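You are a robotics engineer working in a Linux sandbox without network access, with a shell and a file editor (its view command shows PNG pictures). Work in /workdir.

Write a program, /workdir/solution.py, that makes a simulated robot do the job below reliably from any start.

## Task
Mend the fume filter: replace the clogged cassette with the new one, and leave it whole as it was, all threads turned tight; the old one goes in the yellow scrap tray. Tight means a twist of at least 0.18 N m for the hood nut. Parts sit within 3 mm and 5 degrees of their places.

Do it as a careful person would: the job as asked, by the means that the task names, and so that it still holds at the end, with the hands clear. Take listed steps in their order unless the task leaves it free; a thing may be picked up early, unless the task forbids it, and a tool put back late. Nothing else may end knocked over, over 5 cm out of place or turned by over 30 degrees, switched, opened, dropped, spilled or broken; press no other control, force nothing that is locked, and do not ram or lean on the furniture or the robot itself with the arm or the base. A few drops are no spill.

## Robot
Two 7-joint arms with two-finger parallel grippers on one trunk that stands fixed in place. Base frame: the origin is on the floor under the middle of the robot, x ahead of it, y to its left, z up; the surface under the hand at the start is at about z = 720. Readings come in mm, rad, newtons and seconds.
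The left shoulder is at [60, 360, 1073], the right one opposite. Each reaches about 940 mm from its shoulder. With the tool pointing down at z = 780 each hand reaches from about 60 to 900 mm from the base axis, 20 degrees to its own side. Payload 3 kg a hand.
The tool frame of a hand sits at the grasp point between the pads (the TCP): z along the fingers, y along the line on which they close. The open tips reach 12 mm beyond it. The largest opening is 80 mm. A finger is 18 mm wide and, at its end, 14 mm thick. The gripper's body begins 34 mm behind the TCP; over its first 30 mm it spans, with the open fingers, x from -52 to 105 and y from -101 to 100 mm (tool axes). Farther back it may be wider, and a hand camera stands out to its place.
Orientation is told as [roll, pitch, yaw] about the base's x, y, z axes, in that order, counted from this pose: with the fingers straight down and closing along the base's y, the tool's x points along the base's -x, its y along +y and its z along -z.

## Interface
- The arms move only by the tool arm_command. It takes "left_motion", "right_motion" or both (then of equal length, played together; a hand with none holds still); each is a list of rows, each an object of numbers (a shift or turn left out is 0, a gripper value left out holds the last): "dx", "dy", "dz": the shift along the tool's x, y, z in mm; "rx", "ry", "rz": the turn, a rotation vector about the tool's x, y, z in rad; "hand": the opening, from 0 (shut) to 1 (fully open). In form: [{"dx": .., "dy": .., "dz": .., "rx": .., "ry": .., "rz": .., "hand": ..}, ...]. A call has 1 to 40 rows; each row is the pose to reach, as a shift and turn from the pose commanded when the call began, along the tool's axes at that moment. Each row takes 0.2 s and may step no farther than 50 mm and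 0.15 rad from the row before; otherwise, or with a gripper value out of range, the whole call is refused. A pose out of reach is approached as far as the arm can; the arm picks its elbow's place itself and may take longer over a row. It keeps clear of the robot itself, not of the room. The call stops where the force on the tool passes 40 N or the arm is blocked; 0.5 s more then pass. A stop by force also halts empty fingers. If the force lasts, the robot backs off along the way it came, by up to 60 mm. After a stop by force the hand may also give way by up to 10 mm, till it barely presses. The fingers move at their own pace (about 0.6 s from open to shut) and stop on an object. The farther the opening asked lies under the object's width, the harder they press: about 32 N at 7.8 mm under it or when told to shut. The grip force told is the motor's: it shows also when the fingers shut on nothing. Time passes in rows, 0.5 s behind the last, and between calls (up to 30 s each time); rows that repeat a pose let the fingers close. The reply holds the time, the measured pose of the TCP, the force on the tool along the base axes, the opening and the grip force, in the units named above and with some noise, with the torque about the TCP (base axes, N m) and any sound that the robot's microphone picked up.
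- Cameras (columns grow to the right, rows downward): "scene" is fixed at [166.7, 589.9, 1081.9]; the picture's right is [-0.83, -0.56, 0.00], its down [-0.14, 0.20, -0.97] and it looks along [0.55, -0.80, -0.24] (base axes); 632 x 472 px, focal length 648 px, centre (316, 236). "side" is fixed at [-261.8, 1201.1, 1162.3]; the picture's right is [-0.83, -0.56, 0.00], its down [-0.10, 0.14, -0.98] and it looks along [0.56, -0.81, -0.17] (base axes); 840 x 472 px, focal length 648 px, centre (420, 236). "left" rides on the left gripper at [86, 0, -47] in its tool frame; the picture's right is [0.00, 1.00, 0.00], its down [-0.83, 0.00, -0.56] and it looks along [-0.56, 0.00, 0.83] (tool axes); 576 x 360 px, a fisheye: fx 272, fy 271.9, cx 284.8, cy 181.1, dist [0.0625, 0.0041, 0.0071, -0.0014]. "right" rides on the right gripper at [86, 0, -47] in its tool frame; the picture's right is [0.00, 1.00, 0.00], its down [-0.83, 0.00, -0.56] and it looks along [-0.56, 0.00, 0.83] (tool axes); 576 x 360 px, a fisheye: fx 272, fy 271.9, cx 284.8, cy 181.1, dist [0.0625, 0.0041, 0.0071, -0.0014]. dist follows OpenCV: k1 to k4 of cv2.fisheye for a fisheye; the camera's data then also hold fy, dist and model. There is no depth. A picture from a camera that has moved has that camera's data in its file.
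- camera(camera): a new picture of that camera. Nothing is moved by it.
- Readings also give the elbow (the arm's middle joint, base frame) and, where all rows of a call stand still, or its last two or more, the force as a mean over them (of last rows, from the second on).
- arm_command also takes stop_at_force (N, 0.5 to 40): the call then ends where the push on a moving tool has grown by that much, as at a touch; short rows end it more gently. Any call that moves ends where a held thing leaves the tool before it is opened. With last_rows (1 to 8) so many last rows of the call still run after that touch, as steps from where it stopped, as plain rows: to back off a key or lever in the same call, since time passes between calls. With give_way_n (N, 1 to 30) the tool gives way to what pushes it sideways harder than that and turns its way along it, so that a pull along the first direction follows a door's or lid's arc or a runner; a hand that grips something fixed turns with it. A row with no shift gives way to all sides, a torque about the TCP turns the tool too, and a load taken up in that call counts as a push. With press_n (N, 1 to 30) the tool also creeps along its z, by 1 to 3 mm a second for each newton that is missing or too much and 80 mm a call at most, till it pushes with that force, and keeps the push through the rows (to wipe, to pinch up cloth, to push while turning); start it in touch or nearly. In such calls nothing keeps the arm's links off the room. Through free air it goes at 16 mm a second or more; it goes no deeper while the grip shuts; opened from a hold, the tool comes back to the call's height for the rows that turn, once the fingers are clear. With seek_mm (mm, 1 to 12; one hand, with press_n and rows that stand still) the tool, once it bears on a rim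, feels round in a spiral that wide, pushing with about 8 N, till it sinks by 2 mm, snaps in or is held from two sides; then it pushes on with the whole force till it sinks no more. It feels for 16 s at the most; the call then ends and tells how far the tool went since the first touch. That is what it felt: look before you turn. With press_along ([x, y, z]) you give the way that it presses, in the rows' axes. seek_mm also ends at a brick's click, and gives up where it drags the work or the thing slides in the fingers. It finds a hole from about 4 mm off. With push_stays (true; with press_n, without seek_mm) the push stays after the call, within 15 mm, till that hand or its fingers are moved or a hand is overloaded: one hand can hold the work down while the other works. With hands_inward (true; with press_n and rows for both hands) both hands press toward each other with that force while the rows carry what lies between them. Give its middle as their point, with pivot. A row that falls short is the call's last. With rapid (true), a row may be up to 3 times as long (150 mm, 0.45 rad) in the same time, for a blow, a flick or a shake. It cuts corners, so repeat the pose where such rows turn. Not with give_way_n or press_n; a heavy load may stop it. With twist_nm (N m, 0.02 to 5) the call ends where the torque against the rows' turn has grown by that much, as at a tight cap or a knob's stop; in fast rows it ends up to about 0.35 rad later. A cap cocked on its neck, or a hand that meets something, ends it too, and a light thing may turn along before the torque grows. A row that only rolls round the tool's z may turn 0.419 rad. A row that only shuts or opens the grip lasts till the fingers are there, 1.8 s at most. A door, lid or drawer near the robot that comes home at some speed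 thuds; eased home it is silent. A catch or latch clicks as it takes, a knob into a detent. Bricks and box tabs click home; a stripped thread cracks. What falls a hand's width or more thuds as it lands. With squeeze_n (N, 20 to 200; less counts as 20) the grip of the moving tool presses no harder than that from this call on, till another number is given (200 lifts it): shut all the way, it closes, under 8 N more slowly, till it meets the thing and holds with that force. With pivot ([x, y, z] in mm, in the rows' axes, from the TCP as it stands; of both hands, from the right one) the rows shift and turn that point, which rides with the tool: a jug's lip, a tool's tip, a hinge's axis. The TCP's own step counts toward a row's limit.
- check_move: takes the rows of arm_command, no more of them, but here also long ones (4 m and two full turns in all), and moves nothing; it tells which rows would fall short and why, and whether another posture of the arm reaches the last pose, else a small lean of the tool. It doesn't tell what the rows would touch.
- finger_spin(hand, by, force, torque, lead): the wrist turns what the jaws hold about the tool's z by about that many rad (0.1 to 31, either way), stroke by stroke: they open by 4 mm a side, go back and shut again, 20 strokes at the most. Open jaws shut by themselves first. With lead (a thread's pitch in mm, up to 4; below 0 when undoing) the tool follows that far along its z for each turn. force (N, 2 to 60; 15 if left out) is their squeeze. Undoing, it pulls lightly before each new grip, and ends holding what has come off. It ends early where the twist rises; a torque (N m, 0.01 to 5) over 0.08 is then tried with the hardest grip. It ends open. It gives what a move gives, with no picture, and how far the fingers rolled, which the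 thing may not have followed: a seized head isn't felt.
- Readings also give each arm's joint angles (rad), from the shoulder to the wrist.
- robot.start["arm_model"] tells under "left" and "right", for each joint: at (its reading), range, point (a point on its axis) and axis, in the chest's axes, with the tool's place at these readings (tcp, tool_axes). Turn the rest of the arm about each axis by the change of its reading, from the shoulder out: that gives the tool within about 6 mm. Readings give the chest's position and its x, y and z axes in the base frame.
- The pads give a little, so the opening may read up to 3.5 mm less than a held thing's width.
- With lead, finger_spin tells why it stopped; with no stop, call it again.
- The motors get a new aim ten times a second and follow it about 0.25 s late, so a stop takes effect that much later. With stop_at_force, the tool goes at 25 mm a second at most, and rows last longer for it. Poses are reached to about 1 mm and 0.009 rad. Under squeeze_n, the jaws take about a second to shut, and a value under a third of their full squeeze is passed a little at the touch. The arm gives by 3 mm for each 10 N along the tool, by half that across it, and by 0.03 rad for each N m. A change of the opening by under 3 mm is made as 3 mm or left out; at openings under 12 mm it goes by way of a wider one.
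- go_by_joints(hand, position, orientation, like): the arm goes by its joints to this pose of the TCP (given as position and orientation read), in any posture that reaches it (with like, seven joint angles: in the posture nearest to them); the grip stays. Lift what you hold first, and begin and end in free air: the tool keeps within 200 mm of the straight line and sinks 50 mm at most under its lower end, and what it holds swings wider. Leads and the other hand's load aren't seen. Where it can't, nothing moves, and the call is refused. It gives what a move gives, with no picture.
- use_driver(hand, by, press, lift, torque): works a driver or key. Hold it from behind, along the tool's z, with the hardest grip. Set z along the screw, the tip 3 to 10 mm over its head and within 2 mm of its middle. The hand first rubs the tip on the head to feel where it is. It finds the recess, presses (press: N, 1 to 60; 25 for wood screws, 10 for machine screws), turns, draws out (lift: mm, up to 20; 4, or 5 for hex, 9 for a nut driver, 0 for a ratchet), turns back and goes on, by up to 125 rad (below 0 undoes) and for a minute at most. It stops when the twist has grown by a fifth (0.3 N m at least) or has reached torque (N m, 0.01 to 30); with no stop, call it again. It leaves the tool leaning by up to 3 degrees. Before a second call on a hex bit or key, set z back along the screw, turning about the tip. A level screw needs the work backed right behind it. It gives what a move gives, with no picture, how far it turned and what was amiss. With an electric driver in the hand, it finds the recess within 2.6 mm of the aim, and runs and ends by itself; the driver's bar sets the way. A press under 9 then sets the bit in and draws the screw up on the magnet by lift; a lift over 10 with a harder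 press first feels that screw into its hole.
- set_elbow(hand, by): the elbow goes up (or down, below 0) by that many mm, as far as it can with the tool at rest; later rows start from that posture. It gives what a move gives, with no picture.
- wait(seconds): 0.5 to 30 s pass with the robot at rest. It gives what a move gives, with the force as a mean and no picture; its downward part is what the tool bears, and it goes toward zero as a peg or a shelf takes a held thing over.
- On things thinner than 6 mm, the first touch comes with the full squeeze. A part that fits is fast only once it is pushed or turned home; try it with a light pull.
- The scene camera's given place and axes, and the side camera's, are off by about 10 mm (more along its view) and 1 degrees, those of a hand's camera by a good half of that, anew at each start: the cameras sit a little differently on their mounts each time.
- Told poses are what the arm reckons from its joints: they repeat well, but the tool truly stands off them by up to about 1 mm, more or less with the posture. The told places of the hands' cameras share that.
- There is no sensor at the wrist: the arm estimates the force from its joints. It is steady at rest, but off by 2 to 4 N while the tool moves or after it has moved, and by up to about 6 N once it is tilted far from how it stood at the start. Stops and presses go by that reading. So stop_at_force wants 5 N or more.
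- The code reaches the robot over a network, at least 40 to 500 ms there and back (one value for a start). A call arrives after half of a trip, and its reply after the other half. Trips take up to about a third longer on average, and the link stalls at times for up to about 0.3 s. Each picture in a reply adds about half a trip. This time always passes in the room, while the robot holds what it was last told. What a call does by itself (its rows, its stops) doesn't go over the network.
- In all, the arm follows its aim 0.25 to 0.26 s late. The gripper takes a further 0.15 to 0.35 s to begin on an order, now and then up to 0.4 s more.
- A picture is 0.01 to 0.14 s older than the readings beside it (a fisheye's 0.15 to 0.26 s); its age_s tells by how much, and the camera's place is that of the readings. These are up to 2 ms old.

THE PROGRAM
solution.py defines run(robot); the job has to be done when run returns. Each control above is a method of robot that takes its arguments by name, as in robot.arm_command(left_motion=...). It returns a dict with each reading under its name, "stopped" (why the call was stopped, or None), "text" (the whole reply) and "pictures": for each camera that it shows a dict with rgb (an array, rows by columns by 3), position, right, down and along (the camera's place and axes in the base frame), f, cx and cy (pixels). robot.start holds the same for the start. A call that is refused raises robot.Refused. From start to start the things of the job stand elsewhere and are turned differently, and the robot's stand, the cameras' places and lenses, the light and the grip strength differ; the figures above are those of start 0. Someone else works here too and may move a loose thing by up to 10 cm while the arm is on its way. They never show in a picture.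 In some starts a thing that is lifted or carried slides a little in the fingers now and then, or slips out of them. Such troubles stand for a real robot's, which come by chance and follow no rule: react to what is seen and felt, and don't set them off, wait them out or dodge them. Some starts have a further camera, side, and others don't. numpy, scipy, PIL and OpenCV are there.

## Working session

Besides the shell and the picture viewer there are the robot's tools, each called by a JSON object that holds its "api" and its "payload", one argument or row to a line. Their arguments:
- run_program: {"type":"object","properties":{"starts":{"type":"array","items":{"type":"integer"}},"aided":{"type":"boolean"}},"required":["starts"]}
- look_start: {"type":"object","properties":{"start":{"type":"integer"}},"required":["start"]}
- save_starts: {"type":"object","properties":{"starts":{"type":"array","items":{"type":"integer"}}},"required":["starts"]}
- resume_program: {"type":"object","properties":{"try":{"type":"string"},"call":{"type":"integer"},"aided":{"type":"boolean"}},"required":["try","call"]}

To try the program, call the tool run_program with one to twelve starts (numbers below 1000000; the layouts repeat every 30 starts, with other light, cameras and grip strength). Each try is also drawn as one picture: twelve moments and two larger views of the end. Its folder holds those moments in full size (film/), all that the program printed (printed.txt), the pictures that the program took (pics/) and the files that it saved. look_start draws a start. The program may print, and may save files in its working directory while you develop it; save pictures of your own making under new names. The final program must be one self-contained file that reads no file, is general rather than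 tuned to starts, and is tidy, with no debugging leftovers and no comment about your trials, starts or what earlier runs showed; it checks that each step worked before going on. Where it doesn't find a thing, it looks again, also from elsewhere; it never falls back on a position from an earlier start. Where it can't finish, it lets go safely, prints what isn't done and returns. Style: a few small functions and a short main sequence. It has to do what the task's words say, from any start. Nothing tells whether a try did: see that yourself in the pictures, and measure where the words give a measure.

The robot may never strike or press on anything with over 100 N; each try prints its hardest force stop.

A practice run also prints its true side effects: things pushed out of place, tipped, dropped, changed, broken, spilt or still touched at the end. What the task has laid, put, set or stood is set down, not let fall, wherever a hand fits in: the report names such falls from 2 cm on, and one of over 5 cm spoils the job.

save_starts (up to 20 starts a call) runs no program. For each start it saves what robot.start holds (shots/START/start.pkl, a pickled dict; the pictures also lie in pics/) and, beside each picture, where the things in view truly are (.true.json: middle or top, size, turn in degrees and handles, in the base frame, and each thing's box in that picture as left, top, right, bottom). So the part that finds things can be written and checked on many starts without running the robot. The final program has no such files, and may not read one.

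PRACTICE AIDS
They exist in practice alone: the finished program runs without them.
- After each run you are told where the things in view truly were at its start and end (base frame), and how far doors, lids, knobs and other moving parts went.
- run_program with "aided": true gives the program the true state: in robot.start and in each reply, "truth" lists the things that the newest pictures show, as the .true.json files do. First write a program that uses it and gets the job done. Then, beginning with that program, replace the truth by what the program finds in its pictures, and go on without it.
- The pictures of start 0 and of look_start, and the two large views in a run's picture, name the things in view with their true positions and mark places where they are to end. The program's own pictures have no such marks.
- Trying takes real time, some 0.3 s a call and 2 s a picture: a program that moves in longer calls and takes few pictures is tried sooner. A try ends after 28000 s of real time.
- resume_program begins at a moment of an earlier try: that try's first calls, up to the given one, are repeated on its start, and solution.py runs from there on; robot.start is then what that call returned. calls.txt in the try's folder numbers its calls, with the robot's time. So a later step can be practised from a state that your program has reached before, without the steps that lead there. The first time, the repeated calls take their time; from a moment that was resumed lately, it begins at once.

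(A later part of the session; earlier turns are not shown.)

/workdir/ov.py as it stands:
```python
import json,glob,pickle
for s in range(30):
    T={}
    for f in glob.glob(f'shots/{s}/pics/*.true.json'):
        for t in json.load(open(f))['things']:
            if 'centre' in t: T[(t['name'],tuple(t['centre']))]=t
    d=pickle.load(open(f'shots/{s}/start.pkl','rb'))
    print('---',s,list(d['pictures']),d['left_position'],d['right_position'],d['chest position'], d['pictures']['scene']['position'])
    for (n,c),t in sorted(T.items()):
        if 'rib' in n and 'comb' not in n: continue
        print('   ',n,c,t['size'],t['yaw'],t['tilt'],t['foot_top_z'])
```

```bash
cd /workdir; sed -i "s/t\['size'\],t\['yaw'\],t\['tilt'\],t\['foot_top_z'\]/t.get('size'),t.get('yaw'),t.get('tilt'),t.get('foot_top_z')/; s/if 'rib' in n and 'comb' not in n: continue/if ('rib' in n and 'comb' not in n) or n.split()[0] in ('carbon','fleece'): continue/" ov.py; python3 ov.py
```

```text
--- 0 ['scene', 'right', 'left', 'side'] [609.2, 220.2, 1049.4] [495.8, -281.9, 1046.2] [-0.0, 0.1, 1073.1] [ 166.7  589.9 1081.9]
    clogged cassette (725.0, -30.0, 800.0) [151.0, 56.0, 20.0] -90.0 0 [790.0, 810.0]
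    hood nut (725.0, -96.0, 845.0) [26.0, 26.0, 15.0] -90.0 0 [838.0, 853.0]
    hood nut (725.0, 36.0, 845.0) [26.0, 26.0, 15.0] -90.0 0 [838.0, 853.0]
    inlet hood (725.0, -30.0, 847.0) [151.0, 56.0, 34.0] -90.0 0 [830.0, 864.0]
    leaflet (911.0, 250.0, 853.0) [420.0, 193.0, 265.0] 90.0 0 [720.0, 985.0]
    new cassette (634.0, 123.0, 730.0) [151.0, 56.0, 20.0] -175.0 0 [720.0, 740.0]
    rib comb (625.0, 430.0, 729.0) [190.0, 50.0, 18.0] -90.0 0 [720.0, 738.0]
    yellow scrap tray (700.0, -266.0, 732.0) [190.0, 100.0, 25.0] -88.0 0 [720.0, 745.0]
--- 1 ['scene', 'right', 'left', 'side'] [596.9, 259.6, 1126.8] [492.2, -272.1, 1110.0] [0.0, 0.1, 1073.0] [  44.4 -604.5 1152.8]
    clogged cassette (675.0, 20.0, 800.0) [151.0, 56.0, 20.0] -90.0 0 [790.0, 810.0]
    hood nut (675.0, -46.0, 845.0) [26.0, 26.0, 15.0] -90.0 0 [838.0, 853.0]
    hood nut (675.0, 86.0, 845.0) [26.0, 26.0, 15.0] -90.0 0 [838.0, 853.0]
    inlet hood (675.0, 20.0, 847.0) [151.0, 56.0, 34.0] -90.0 0 [830.0, 864.0]
    leaflet (861.0, 300.0, 853.0) [420.0, 193.0, 265.0] 90.0 0 [720.0, 985.0]
    new cassette (573.0, 292.0, 730.0) [151.0, 56.0, 20.0] 136.0 0 [720.0, 740.0]
    vacuum former sheet frame (605.0, -680.0, 1023.0) None None None None
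    yellow scrap tray (680.0, -214.0, 732.0) [190.0, 100.0, 25.0] -99.0 0 [720.0, 745.0]
--- 2 ['scene', 'right', 'left', 'side'] [641.1, 255.7, 1101.0] [495.2, -306.4, 1043.4] [-0.1, 0.1, 1072.8] [ 146.6  619.  1243.7]
    clogged cassette (725.0, -30.0, 800.0) [151.0, 56.0, 20.0] -90.0 0 [790.0, 810.0]
    hood nut (725.0, -96.0, 845.0) [26.0, 26.0, 15.0] -90.0 0 [838.0, 853.0]
    hood nut (725.0, 36.0, 845.0) [26.0, 26.0, 15.0] -90.0 0 [838.0, 853.0]
    inlet hood (725.0, -30.0, 847.0) [151.0, 56.0, 34.0] -90.0 0 [830.0, 864.0]
    leaflet (911.0, 250.0, 853.0) [420.0, 193.0, 265.0] 90.0 0 [720.0, 985.0]
    new cassette (621.0, 149.0, 730.0) [151.0, 56.0, 20.0] -98.0 0 [720.0, 740.0]
    rib comb (625.0, 430.0, 729.0) [190.0, 50.0, 18.0] -90.0 0 [720.0, 738.0]
    yellow scrap tray (607.0, -252.0, 732.0) [190.0, 100.0, 25.0] -95.0 0 [720.0, 745.0]
--- 3 ['scene', 'right', 'left', 'side'] [536.0, 349.7, 1048.6] [519.5, -140.8, 1056.9] [0.0, -0.2, 1073.1] [ 209.1 1055.5 1336.1]
    clogged cassette (775.0, 120.0, 800.0) [151.0, 56.0, 20.0] -90.0 0 [790.0, 810.0]
    hood nut (775.0, 54.0, 845.0) [26.0, 26.0, 15.0] -90.0 0 [838.0, 853.0]
    hood nut (775.0, 186.0, 845.0) [26.0, 26.0, 15.0] -90.0 0 [838.0, 853.0]
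    inlet hood (775.0, 120.0, 847.0) [151.0, 56.0, 34.0] -90.0 0 [830.0, 864.0]
    new cassette (715.0, 264.0, 730.0) [151.0, 56.0, 20.0] -6.0 0 [720.0, 740.0]
    rib comb (675.0, 580.0, 729.0) [190.0, 50.0, 18.0] -90.0 0 [720.0, 738.0]
    yellow scrap tray (725.0, -113.0, 732.0) [190.0, 100.0, 25.0] -87.0 0 [720.0, 745.0]
--- 4 ['scene', 'right', 'left', 'side'] [511.6, 182.6, 1091.3] [618.4, -289.8, 1129.1] [-0.1, -0.2, 1072.9] [ 164.9 -707.2 1160.9]
    clogged cassette (675.0, 20.0, 800.0) [151.0, 56.0, 20.0] -90.0 0 [790.0, 810.0]
    hood nut (675.0, -46.0, 845.0) [26.0, 26.0, 15.0] -90.0 0 [838.0, 853.0]
    hood nut (675.0, 86.0, 845.0) [26.0, 26.0, 15.0] -90.0 0 [838.0, 853.0]
    inlet hood (675.0, 20.0, 847.0) [151.0, 56.0, 34.0] -90.0 0 [830.0, 864.0]
    leaflet (859.0, -145.0, 853.0) [420.0, 193.0, 265.0] -90.0 0 [720.0, 985.0]
    new cassette (604.0, 214.0, 730.0) [151.0, 56.0, 20.0] 143.0 0 [720.0, 740.0]
    vacuum former sheet frame (605.0, -680.0, 1023.0) None None None None
    yellow scrap tray (600.0, -201.0, 732.0) [190.0, 100.0, 25.0] -123.0 0 [720.0, 745.0]
--- 5 ['scene', 'right', 'left', 'side'] [509.4, 366.6, 1143.2] [595.0, -217.0, 1107.9] [-0.1, -0.0, 1073.2] [-121.2  793.7 1508.4]
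    clogged cassette (725.0, 120.0, 800.0) [151.0, 56.0, 20.0] -90.0 0 [790.0, 810.0]
    hood nut (725.0, 54.0, 845.0) [26.0, 26.0, 15.0] -90.0 0 [838.0, 853.0]
    hood nut (725.0, 186.0, 845.0) [26.0, 26.0, 15.0] -90.0 0 [838.0, 853.0]
    inlet hood (725.0, 120.0, 847.0) [151.0, 56.0, 34.0] -90.0 0 [830.0, 864.0]
    new cassette (637.0, 270.0, 730.0) [151.0, 56.0, 20.0] -131.0 0 [720.0, 740.0]
    vacuum former sheet frame (655.0, -580.0, 1023.0) None None None None
    yellow scrap tray (632.0, -70.0, 732.0) [190.0, 100.0, 25.0] -75.0 0 [720.0, 745.0]
--- 6 ['scene', 'right', 'left', 'side'] [477.8, 267.5, 1095.8] [643.0, -196.9, 1090.9] [0.1, 0.2, 1072.9] [-112.9 1336.4 1705.7]
    clogged cassette (725.0, 120.0, 800.0) [151.0, 56.0, 20.0] -90.0 0 [790.0, 810.0]
    hood nut (725.0, 54.0, 845.0) [26.0, 26.0, 15.0] -90.0 0 [838.0, 853.0]
    hood nut (725.0, 186.0, 845.0) [26.0, 26.0, 15.0] -90.0 0 [838.0, 853.0]
    inlet hood (725.0, 120.0, 847.0) [151.0, 56.0, 34.0] -90.0 0 [830.0, 864.0]
    leaflet (914.0, -38.0, 853.0) [420.0, 193.0, 265.0] -89.0 0 [720.0, 985.0]
    new cassette (636.0, 427.0, 730.0) [151.0, 56.0, 20.0] 8.0 0 [720.0, 740.0]
    vacuum former sheet frame (655.0, -580.0, 1023.0) None None None None
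    yellow scrap tray (675.0, -84.0, 732.0) [190.0, 100.0, 25.0] -114.0 0 [720.0, 745.0]
--- 7 ['scene', 'right', 'left', 'side'] [541.3, 218.0, 1083.7] [490.4, -220.5, 1146.8] [-0.1, 0.0, 1073.0] [ 170.3 -671.8 1183.1]
    clogged cassette (675.0, 70.0, 800.0) [151.0, 56.0, 20.0] -90.0 0 [790.0, 810.0]
    hood nut (675.0, 4.0, 845.0) [26.0, 26.0, 15.0] -90.0 0 [838.0, 853.0]
    hood nut (675.0, 136.0, 845.0) [26.0, 26.0, 15.0] -90.0 0 [838.0, 853.0]
    inlet hood (675.0, 70.0, 847.0) [151.0, 56.0, 34.0] -90.0 0 [830.0, 864.0]
    new cassette (593.0, 247.0, 730.0) [151.0, 56.0, 20.0] -23.0 0 [720.0, 740.0]
    vacuum former sheet frame (605.0, -630.0, 1023.0) None None None None
    yellow scrap tray (565.0, -117.0, 732.0) [190.0, 100.0, 25.0] -114.0 0 [720.0, 745.0]
--- 8 ['scene', 'right', 'left', 'side'] [652.7, 231.2, 1084.7] [565.3, -319.6, 1115.2] [-0.1, -0.1, 1073.0] [ 238.8  782.  1178.2]
    clogged cassette (775.0, 20.0, 800.0) [151.0, 56.0, 20.0] -90.0 0 [790.0, 810.0]
    hood nut (775.0, -46.0, 845.0) [26.0, 26.0, 15.0] -90.0 0 [838.0, 853.0]
    hood nut (775.0, 86.0, 845.0) [26.0, 26.0, 15.0] -90.0 0 [838.0, 853.0]
    inlet hood (775.0, 20.0, 847.0) [151.0, 56.0, 34.0] -90.0 0 [830.0, 864.0]
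    leaflet (961.0, 300.0, 853.0) [420.0, 193.0, 265.0] 90.0 0 [720.0, 985.0]
    new cassette (792.0, 314.0, 730.0) [151.0, 56.0, 20.0] 88.0 0 [720.0, 740.0]
    rib comb (675.0, 480.0, 729.0) [190.0, 50.0, 18.0] -90.0 0 [720.0, 738.0]
    vacuum former sheet frame (705.0, -680.0, 1023.0) None None None None
    yellow scrap tray (653.0, -206.0, 732.0) [190.0, 100.0, 25.0] -108.0 0 [720.0, 745.0]
--- 9 ['scene', 'right', 'left', 'side'] [445.0, 323.3, 1067.7] [674.9, -169.3, 1108.7] [-0.1, -0.0, 1073.0] [ 269.6 -590.6 1278.1]
    clogged cassette (675.0, 120.0, 800.0) [151.0, 56.0, 20.0] -90.0 0 [790.0, 810.0]
    hood nut (675.0, 54.0, 845.0) [26.0, 26.0, 15.0] -90.0 0 [838.0, 853.0]
    hood nut (675.0, 186.0, 845.0) [26.0, 26.0, 15.0] -90.0 0 [838.0, 853.0]
    inlet hood (675.0, 120.0, 847.0) [151.0, 56.0, 34.0] -90.0 0 [830.0, 864.0]
    leaflet (852.0, -48.0, 853.0) [420.0, 193.0, 265.0] -90.0 0 [720.0, 985.0]
    new cassette (569.0, 407.0, 730.0) [151.0, 56.0, 20.0] 16.0 0 [720.0, 740.0]
    rib comb (575.0, 580.0, 729.0) [190.0, 50.0, 18.0] -90.0 0 [720.0, 738.0]
    vacuum former sheet frame (605.0, -580.0, 1023.0) None None None None
    yellow scrap tray (635.0, -110.0, 732.0) [190.0, 100.0, 25.0] -87.0 0 [720.0, 745.0]
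--- 10 ['scene', 'right', 'left', 'side'] [617.9, 299.9, 1106.2] [595.2, -229.2, 1065.5] [0.2, 0.0, 1073.1] [ 185.  -676.2 1248.9]
    clogged cassette (675.0, 70.0, 800.0) [151.0, 56.0, 20.0] -90.0 0 [790.0, 810.0]
    hood nut (675.0, 4.0, 845.0) [26.0, 26.0, 15.0] -90.0 0 [838.0, 853.0]
    hood nut (675.0, 136.0, 845.0) [26.0, 26.0, 15.0] -90.0 0 [838.0, 853.0]
    inlet hood (675.0, 70.0, 847.0) [151.0, 56.0, 34.0] -90.0 0 [830.0, 864.0]
    leaflet (859.0, -95.0, 853.0) [420.0, 193.0, 265.0] -90.0 0 [720.0, 985.0]
    leaflet (861.0, 350.0, 853.0) [420.0, 193.0, 265.0] 90.0 0 [720.0, 985.0]
    new cassette (609.0, 242.0, 730.0) [151.0, 56.0, 20.0] 165.0 0 [720.0, 740.0]
    rib comb (575.0, 530.0, 729.0) [190.0, 50.0, 18.0] -90.0 0 [720.0, 738.0]
    vacuum former sheet frame (605.0, -630.0, 1023.0) None None None None
    yellow scrap tray (537.0, -174.0, 732.0) [190.0, 100.0, 25.0] -98.0 0 [720.0, 745.0]
--- 11 ['scene', 'right', 'left', 'side'] [530.5, 269.0, 1137.1] [588.2, -198.8, 1090.5] [0.0, 0.0, 1073.0] [ 360.6  741.2 1211.5]
    clogged cassette (775.0, 70.0, 800.0) [151.0, 56.0, 20.0] -90.0 0 [790.0, 810.0]
    hood nut (775.0, 4.0, 845.0) [26.0, 26.0, 15.0] -90.0 0 [838.0, 853.0]
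    hood nut (775.0, 136.0, 845.0) [26.0, 26.0, 15.0] -90.0 0 [838.0, 853.0]
    inlet hood (775.0, 70.0, 847.0) [151.0, 56.0, 34.0] -90.0 0 [830.0, 864.0]
    new cassette (748.0, 282.0, 730.0) [151.0, 56.0, 20.0] -2.0 0 [720.0, 740.0]
    yellow scrap tray (752.0, -142.0, 732.0) [190.0, 100.0, 25.0] -60.0 0 [720.0, 745.0]
--- 12 ['scene', 'right', 'left', 'side'] [462.7, 232.0, 1134.6] [581.8, -263.4, 1099.7] [-0.1, 0.2, 1072.9] [ 171.   698.  1111.8]
    clogged cassette (775.0, 70.0, 800.0) [151.0, 56.0, 20.0] -90.0 0 [790.0, 810.0]
    hood nut (775.0, 4.0, 845.0) [26.0, 26.0, 15.0] -90.0 0 [838.0, 853.0]
    hood nut (775.0, 136.0, 845.0) [26.0, 26.0, 15.0] -90.0 0 [838.0, 853.0]
    inlet hood (775.0, 70.0, 847.0) [151.0, 56.0, 34.0] -90.0 0 [830.0, 864.0]
    new cassette (706.0, 301.0, 730.0) [151.0, 56.0, 20.0] -152.0 0 [720.0, 740.0]
    vacuum former sheet frame (705.0, -630.0, 1023.0) None None None None
    yellow scrap tray (720.0, -189.0, 732.0) [190.0, 100.0, 25.0] -92.0 0 [720.0, 745.0]
--- 13 ['scene', 'right', 'left', 'side'] [575.8, 250.8, 1138.4] [579.4, -357.3, 1112.0] [-0.1, -0.1, 1073.2] [ 121.5 -719.7 1187. ]
    clogged cassette (725.0, -30.0, 800.0) [151.0, 56.0, 20.0] -90.0 0 [790.0, 810.0]
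    hood nut (725.0, -96.0, 845.0) [26.0, 26.0, 15.0] -90.0 0 [838.0, 853.0]
    hood nut (725.0, 36.0, 845.0) [26.0, 26.0, 15.0] -90.0 0 [838.0, 853.0]
    inlet hood (725.0, -30.0, 847.0) [151.0, 56.0, 34.0] -90.0 0 [830.0, 864.0]
    new cassette (621.0, 136.0, 730.0) [151.0, 56.0, 20.0] 24.0 0 [720.0, 740.0]
    vacuum former sheet frame (655.0, -730.0, 1023.0) None None None None
    yellow scrap tray (602.0, -217.0, 732.0) [190.0, 100.0, 25.0] -95.0 0 [720.0, 745.0]
--- 14 ['scene', 'right', 'left', 'side'] [525.0, 412.9, 1123.9] [626.1, -88.2, 1122.4] [-0.0, -0.0, 1072.8] [ 170.   933.5 1154.2]
    clogged cassette (675.0, 170.0, 800.0) [151.0, 56.0, 20.0] -90.0 0 [790.0, 810.0]
    hood nut (675.0, 104.0, 845.0) [26.0, 26.0, 15.0] -90.0 0 [838.0, 853.0]
    hood nut (675.0, 236.0, 845.0) [26.0, 26.0, 15.0] -90.0 0 [838.0, 853.0]
    inlet hood (675.0, 170.0, 847.0) [151.0, 56.0, 34.0] -90.0 0 [830.0, 864.0]
    leaflet (844.0, 0.0, 853.0) [420.0, 193.0, 265.0] -91.0 0 [720.0, 985.0]
    new cassette (658.0, 455.0, 730.0) [151.0, 56.0, 20.0] 101.0 0 [720.0, 740.0]
    yellow scrap tray (629.0, -68.0, 732.0) [190.0, 100.0, 25.0] -65.0 0 [720.0, 745.0]
--- 15 ['scene', 'right', 'left', 'side'] [530.4, 228.1, 1068.0] [569.2, -225.8, 1094.2] [0.0, -0.0, 1073.1] [  83.4 -640.3 1227.7]
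    clogged cassette (675.0, 20.0, 800.0) [151.0, 56.0, 20.0] -90.0 0 [790.0, 810.0]
    hood nut (675.0, -46.0, 845.0) [26.0, 26.0, 15.0] -90.0 0 [838.0, 853.0]
    hood nut (675.0, 86.0, 845.0) [26.0, 26.0, 15.0] -90.0 0 [838.0, 853.0]
    inlet hood (675.0, 20.0, 847.0) [151.0, 56.0, 34.0] -90.0 0 [830.0, 864.0]
    leaflet (859.0, -140.0, 853.0) [420.0, 193.0, 265.0] -89.0 0 [720.0, 985.0]
    leaflet (861.0, 300.0, 853.0) [420.0, 193.0, 265.0] 90.0 0 [720.0, 985.0]
    new cassette (578.0, 231.0, 730.0) [151.0, 56.0, 20.0] 165.0 0 [720.0, 740.0]
    rib comb (575.0, 480.0, 729.0) [190.0, 50.0, 18.0] -90.0 0 [720.0, 738.0]
    yellow scrap tray (644.0, -232.0, 732.0) [190.0, 100.0, 25.0] -119.0 0 [720.0, 745.0]
--- 16 ['scene', 'right', 'left', 'side'] [536.9, 345.7, 1120.3] [557.5, -163.0, 1106.7] [0.1, -0.1, 1073.0] [ 124.3 -560.8 1188.9]
    clogged cassette (675.0, 120.0, 800.0) [151.0, 56.0, 20.0] -90.0 0 [790.0, 810.0]
    hood nut (675.0, 54.0, 845.0) [26.0, 26.0, 15.0] -90.0 0 [838.0, 853.0]
    hood nut (675.0, 186.0, 845.0) [26.0, 26.0, 15.0] -90.0 0 [838.0, 853.0]
    inlet hood (675.0, 120.0, 847.0) [151.0, 56.0, 34.0] -90.0 0 [830.0, 864.0]
    leaflet (859.0, -39.0, 853.0) [420.0, 193.0, 265.0] -90.0 0 [720.0, 985.0]
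    new cassette (593.0, 308.0, 730.0) [151.0, 56.0, 20.0] 37.0 0 [720.0, 740.0]
    vacuum former sheet frame (605.0, -580.0, 1023.0) None None None None
    yellow scrap tray (610.0, -87.0, 732.0) [190.0, 100.0, 25.0] -67.0 0 [720.0, 745.0]
--- 17 ['scene', 'right', 'left', 'side'] [500.6, 242.3, 1145.9] [644.4, -209.8, 1065.9] [-0.1, -0.1, 1072.9] [ -91.2  863.9 1254.5]
    clogged cassette (775.0, 70.0, 800.0) [151.0, 56.0, 20.0] -90.0 0 [790.0, 810.0]
    hood nut (775.0, 4.0, 845.0) [26.0, 26.0, 15.0] -90.0 0 [838.0, 853.0]
    hood nut (775.0, 136.0, 845.0) [26.0, 26.0, 15.0] -90.0 0 [838.0, 853.0]
    inlet hood (775.0, 70.0, 847.0) [151.0, 56.0, 34.0] -90.0 0 [830.0, 864.0]
    leaflet (965.0, -100.0, 853.0) [420.0, 193.0, 265.0] -90.0 0 [720.0, 985.0]
    new cassette (719.0, 246.0, 730.0) [151.0, 56.0, 20.0] -97.0 0 [720.0, 740.0]
    vacuum former sheet frame (705.0, -630.0, 1023.0) None None None None
    yellow scrap tray (780.0, -156.0, 732.0) [190.0, 100.0, 25.0] -85.0 0 [720.0, 745.0]
--- 18 ['scene', 'right', 'left', 'side'] [479.8, 202.1, 1088.8] [498.6, -172.7, 1093.9] [-0.0, 0.1, 1073.0] [ 172.4 -672.  1154.6]
    clogged cassette (725.0, 20.0, 800.0) [151.0, 56.0, 20.0] -90.0 0 [790.0, 810.0]
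    hood nut (725.0, -46.0, 845.0) [26.0, 26.0, 15.0] -90.0 0 [838.0, 853.0]
    hood nut (725.0, 86.0, 845.0) [26.0, 26.0, 15.0] -90.0 0 [838.0, 853.0]
    inlet hood (725.0, 20.0, 847.0) [151.0, 56.0, 34.0] -90.0 0 [830.0, 864.0]
    new cassette (611.0, 208.0, 730.0) [151.0, 56.0, 20.0] -174.0 0 [720.0, 740.0]
    yellow scrap tray (711.0, -225.0, 732.0) [190.0, 100.0, 25.0] -95.0 0 [720.0, 745.0]
--- 19 ['scene', 'right', 'left', 'side'] [579.5, 351.2, 1134.9] [567.9, -139.2, 1129.3] [-0.1, 0.2, 1073.1] [ 120.7  697.  1126. ]
    clogged cassette (725.0, 120.0, 800.0) [151.0, 56.0, 20.0] -90.0 0 [790.0, 810.0]
    hood nut (725.0, 54.0, 845.0) [26.0, 26.0, 15.0] -90.0 0 [838.0, 853.0]
    hood nut (725.0, 186.0, 845.0) [26.0, 26.0, 15.0] -90.0 0 [838.0, 853.0]
    inlet hood (725.0, 120.0, 847.0) [151.0, 56.0, 34.0] -90.0 0 [830.0, 864.0]
    new cassette (617.0, 255.0, 730.0) [151.0, 56.0, 20.0] 87.0 0 [720.0, 740.0]
    yellow scrap tray (697.0, -123.0, 732.0) [190.0, 100.0, 25.0] -107.0 0 [720.0, 745.0]
--- 20 ['scene', 'right', 'left', 'side'] [554.7, 208.5, 1105.3] [552.9, -297.8, 1140.9] [-0.0, 0.0, 1073.0] [ 273.3 -733.5 1273.8]
    clogged cassette (775.0, -30.0, 800.0) [151.0, 56.0, 20.0] -90.0 0 [790.0, 810.0]
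    hood nut (775.0, -96.0, 845.0) [26.0, 26.0, 15.0] -90.0 0 [838.0, 853.0]
    hood nut (775.0, 36.0, 845.0) [26.0, 26.0, 15.0] -90.0 0 [838.0, 853.0]
    inlet hood (775.0, -30.0, 847.0) [151.0, 56.0, 34.0] -90.0 0 [830.0, 864.0]
    new cassette (734.0, 196.0, 730.0) [151.0, 56.0, 20.0] 168.0 0 [720.0, 740.0]
    yellow scrap tray (669.0, -174.0, 732.0) [190.0, 100.0, 25.0] -70.0 0 [720.0, 745.0]
--- 21 ['scene', 'right', 'left', 'side'] [464.4, 254.2, 1074.3] [675.6, -146.5, 1048.5] [-0.1, -0.1, 1072.9] [ 154.7  866.1 1089.1]
    clogged cassette (825.0, 170.0, 800.0) [151.0, 56.0, 20.0] -90.0 0 [790.0, 810.0]
    hood nut (825.0, 104.0, 845.0) [26.0, 26.0, 15.0] -90.0 0 [838.0, 853.0]
    hood nut (825.0, 236.0, 845.0) [26.0, 26.0, 15.0] -90.0 0 [838.0, 853.0]
    inlet hood (825.0, 170.0, 847.0) [151.0, 56.0, 34.0] -90.0 0 [830.0, 864.0]
    leaflet (1009.0, 5.0, 853.0) [420.0, 193.0, 265.0] -90.0 0 [720.0, 985.0]
    new cassette (811.0, 479.0, 730.0) [151.0, 56.0, 20.0] -87.0 0 [720.0, 740.0]
    vacuum former sheet frame (755.0, -530.0, 1023.0) None None None None
    yellow scrap tray (723.0, -83.0, 732.0) [190.0, 100.0, 25.0] -102.0 0 [720.0, 745.0]
--- 22 ['scene', 'right', 'left', 'side'] [477.0, 333.5, 1130.7] [571.4, -122.7, 1146.5] [0.1, -0.0, 1072.9] [ 212.8  764.4 1196.4]
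    clogged cassette (725.0, 120.0, 800.0) [151.0, 56.0, 20.0] -90.0 0 [790.0, 810.0]
    hood nut (725.0, 54.0, 845.0) [26.0, 26.0, 15.0] -90.0 0 [838.0, 853.0]
    hood nut (725.0, 186.0, 845.0) [26.0, 26.0, 15.0] -90.0 0 [838.0, 853.0]
    inlet hood (725.0, 120.0, 847.0) [151.0, 56.0, 34.0] -90.0 0 [830.0, 864.0]
    new cassette (616.0, 304.0, 730.0) [151.0, 56.0, 20.0] 115.0 0 [720.0, 740.0]
    yellow scrap tray (675.0, -95.0, 732.0) [190.0, 100.0, 25.0] -91.0 0 [720.0, 745.0]
--- 23 ['scene', 'right', 'left', 'side'] [532.8, 414.5, 1087.8] [527.3, -125.6, 1071.2] [-0.0, 0.1, 1073.0] [ 142.8  796.5 1264.1]
    clogged cassette (725.0, 170.0, 800.0) [151.0, 56.0, 20.0] -90.0 0 [790.0, 810.0]
    hood nut (725.0, 104.0, 845.0) [26.0, 26.0, 15.0] -90.0 0 [838.0, 853.0]
    hood nut (725.0, 236.0, 845.0) [26.0, 26.0, 15.0] -90.0 0 [838.0, 853.0]
    inlet hood (725.0, 170.0, 847.0) [151.0, 56.0, 34.0] -90.0 0 [830.0, 864.0]
    new cassette (704.0, 419.0, 730.0) [151.0, 56.0, 20.0] 80.0 0 [720.0, 740.0]
    rib comb (625.0, 630.0, 729.0) [190.0, 50.0, 18.0] -90.0 0 [720.0, 738.0]
    vacuum former sheet frame (655.0, -530.0, 1023.0) None None None None
    yellow scrap tray (692.0, -44.0, 732.0) [190.0, 100.0, 25.0] -103.0 0 [720.0, 745.0]
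--- 24 ['scene', 'right', 'left', 'side'] [637.0, 213.2, 1064.7] [562.9, -301.2, 1078.6] [0.0, -0.0, 1073.0] [ 313.5 1090.6 1200.9]
    clogged cassette (775.0, 20.0, 800.0) [151.0, 56.0, 20.0] -90.0 0 [790.0, 810.0]
    hood nut (775.0, -46.0, 845.0) [26.0, 26.0, 15.0] -90.0 0 [838.0, 853.0]
    hood nut (775.0, 86.0, 845.0) [26.0, 26.0, 15.0] -90.0 0 [838.0, 853.0]
    inlet hood (775.0, 20.0, 847.0) [151.0, 56.0, 34.0] -90.0 0 [830.0, 864.0]
    leaflet (961.0, 300.0, 853.0) [420.0, 193.0, 265.0] 90.0 0 [720.0, 985.0]
    new cassette (717.0, 205.0, 730.0) [151.0, 56.0, 20.0] 77.0 0 [720.0, 740.0]
    rib comb (675.0, 480.0, 729.0) [190.0, 50.0, 18.0] -90.0 0 [720.0, 738.0]
    vacuum former sheet frame (705.0, -680.0, 1023.0) None None None None
    yellow scrap tray (661.0, -206.0, 732.0) [190.0, 100.0, 25.0] -117.0 0 [720.0, 745.0]
--- 25 ['scene', 'right', 'left', 'side'] [517.8, 213.6, 1087.9] [603.4, -156.6, 1047.6] [-0.0, -0.1, 1073.2] [ 206.7  704.8 1085.9]
    clogged cassette (775.0, 70.0, 800.0) [151.0, 56.0, 20.0] -90.0 0 [790.0, 810.0]
    hood nut (775.0, 4.0, 845.0) [26.0, 26.0, 15.0] -90.0 0 [838.0, 853.0]
    hood nut (775.0, 136.0, 845.0) [26.0, 26.0, 15.0] -90.0 0 [838.0, 853.0]
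    inlet hood (775.0, 70.0, 847.0) [151.0, 56.0, 34.0] -90.0 0 [830.0, 864.0]
    leaflet (961.0, -89.0, 853.0) [420.0, 193.0, 265.0] -88.0 0 [720.0, 985.0]
    new cassette (736.0, 299.0, 730.0) [151.0, 56.0, 20.0] 0.0 0 [720.0, 740.0]
    yellow scrap tray (722.0, -156.0, 732.0) [190.0, 100.0, 25.0] -124.0 0 [720.0, 745.0]
--- 26 ['scene', 'right', 'left', 'side'] [544.8, 347.0, 1062.7] [662.0, -160.5, 1095.6] [-0.0, 0.1, 1073.1] [ 362.7  845.6 1058.2]
    clogged cassette (825.0, 170.0, 800.0) [151.0, 56.0, 20.0] -90.0 0 [790.0, 810.0]
    hood nut (825.0, 104.0, 845.0) [26.0, 26.0, 15.0] -90.0 0 [838.0, 853.0]
    hood nut (825.0, 236.0, 845.0) [26.0, 26.0, 15.0] -90.0 0 [838.0, 853.0]
    inlet hood (825.0, 170.0, 847.0) [151.0, 56.0, 34.0] -90.0 0 [830.0, 864.0]
    new cassette (710.0, 334.0, 730.0) [151.0, 56.0, 20.0] -151.0 0 [720.0, 740.0]
    vacuum former sheet frame (755.0, -530.0, 1023.0) None None None None
    yellow scrap tray (740.0, -68.0, 732.0) [190.0, 100.0, 25.0] -114.0 0 [720.0, 745.0]
--- 27 ['scene', 'right', 'left', 'side'] [513.3, 270.2, 1043.8] [530.3, -194.2, 1125.5] [0.0, 0.1, 1073.0] [  73.7 -952.9 1291.2]
    clogged cassette (725.0, 20.0, 800.0) [151.0, 56.0, 20.0] -90.0 0 [790.0, 810.0]
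    hood nut (725.0, -46.0, 845.0) [26.0, 26.0, 15.0] -90.0 0 [838.0, 853.0]
    hood nut (725.0, 86.0, 845.0) [26.0, 26.0, 15.0] -90.0 0 [838.0, 853.0]
    inlet hood (725.0, 20.0, 847.0) [151.0, 56.0, 34.0] -90.0 0 [830.0, 864.0]
    new cassette (565.0, 29.0, 730.0) [151.0, 56.0, 20.0] -82.0 0 [720.0, 740.0]
    rib comb (625.0, 480.0, 729.0) [190.0, 50.0, 18.0] -90.0 0 [720.0, 738.0]
    yellow scrap tray (722.0, -185.0, 732.0) [190.0, 100.0, 25.0] -92.0 0 [720.0, 745.0]
--- 28 ['scene', 'right', 'left', 'side'] [472.1, 241.3, 1137.7] [607.9, -298.7, 1088.1] [0.0, -0.1, 1072.8] [ -75.9 -734.9 1501.3]
    clogged cassette (775.0, 20.0, 800.0) [151.0, 56.0, 20.0] -90.0 0 [790.0, 810.0]
    hood nut (775.0, -46.0, 845.0) [26.0, 26.0, 15.0] -90.0 0 [838.0, 853.0]
    hood nut (775.0, 86.0, 845.0) [26.0, 26.0, 15.0] -90.0 0 [838.0, 853.0]
    inlet hood (775.0, 20.0, 847.0) [151.0, 56.0, 34.0] -90.0 0 [830.0, 864.0]
    new cassette (703.0, 246.0, 730.0) [151.0, 56.0, 20.0] -130.0 0 [720.0, 740.0]
    vacuum former sheet frame (705.0, -680.0, 1023.0) None None None None
    yellow scrap tray (706.0, -182.0, 732.0) [190.0, 100.0, 25.0] -108.0 0 [720.0, 745.0]
--- 29 ['scene', 'right', 'left', 'side'] [433.3, 349.9, 1135.9] [539.8, -108.0, 1086.6] [-0.1, -0.0, 1072.9] [ 308.3  838.9 1248.3]
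    clogged cassette (775.0, 170.0, 800.0) [151.0, 56.0, 20.0] -90.0 0 [790.0, 810.0]
    hood nut (775.0, 104.0, 845.0) [26.0, 26.0, 15.0] -90.0 0 [838.0, 853.0]
    hood nut (775.0, 236.0, 845.0) [26.0, 26.0, 15.0] -90.0 0 [838.0, 853.0]
    inlet hood (775.0, 170.0, 847.0) [151.0, 56.0, 34.0] -90.0 0 [830.0, 864.0]
    new cassette (734.0, 344.0, 730.0) [151.0, 56.0, 20.0] 60.0 0 [720.0, 740.0]
    yellow scrap tray (678.0, -14.0, 732.0) [190.0, 100.0, 25.0] -81.0 0 [720.0, 745.0]
```

```bash
cd /workdir; cat > mont.py <<'E'
import sys,pickle,numpy as np,cv2
def load(s): return pickle.load(open(f'shots/{s}/start.pkl','rb'))
cam=sys.argv[1]; ss=[int(x) for x in sys.argv[2].split(',')]; nc=int(sys.argv[3])
ims=[]
for s in ss:
    im=load(s)['pictures'][cam]['rgb'][...,::-1].copy()
    cv2.putText(im,str(s),(5,20),0,0.7,(0,255,0),2); ims.append(im)
h=max(i.shape[0] for i in ims); w=max(i.shape[1] for i in ims)
ims=[cv2.copyMakeBorder(i,0,h-i.shape[0],0,w-i.shape[1],0) for i in ims]
while len(ims)%nc: ims.append(ims[0]*0)
cv2.imwrite(sys.argv[4],np.vstack([np.hstack(ims[i:i+nc]) for i in range(0,len(ims),nc)]))
E
mkdir -p v; python3 mont.py scene 0,1,2,3,4,5,6,7,8 3 v/a.png; python3 mont.py left 0,1,2,3,4,5,6,7,8,9,10,11 3 v/b.png
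python3 -c "
import pickle,cv2
d=pickle.load(open('shots/0/start.pkl','rb'))
im=d['pictures']['scene']['rgb'][110:440,70:400,::-1]
cv2.imwrite('v/c.png',cv2.resize(im,None,fx=3.5,fy=3.5,interpolation=cv2.INTER_CUBIC))"
```

```text
(no output)
```

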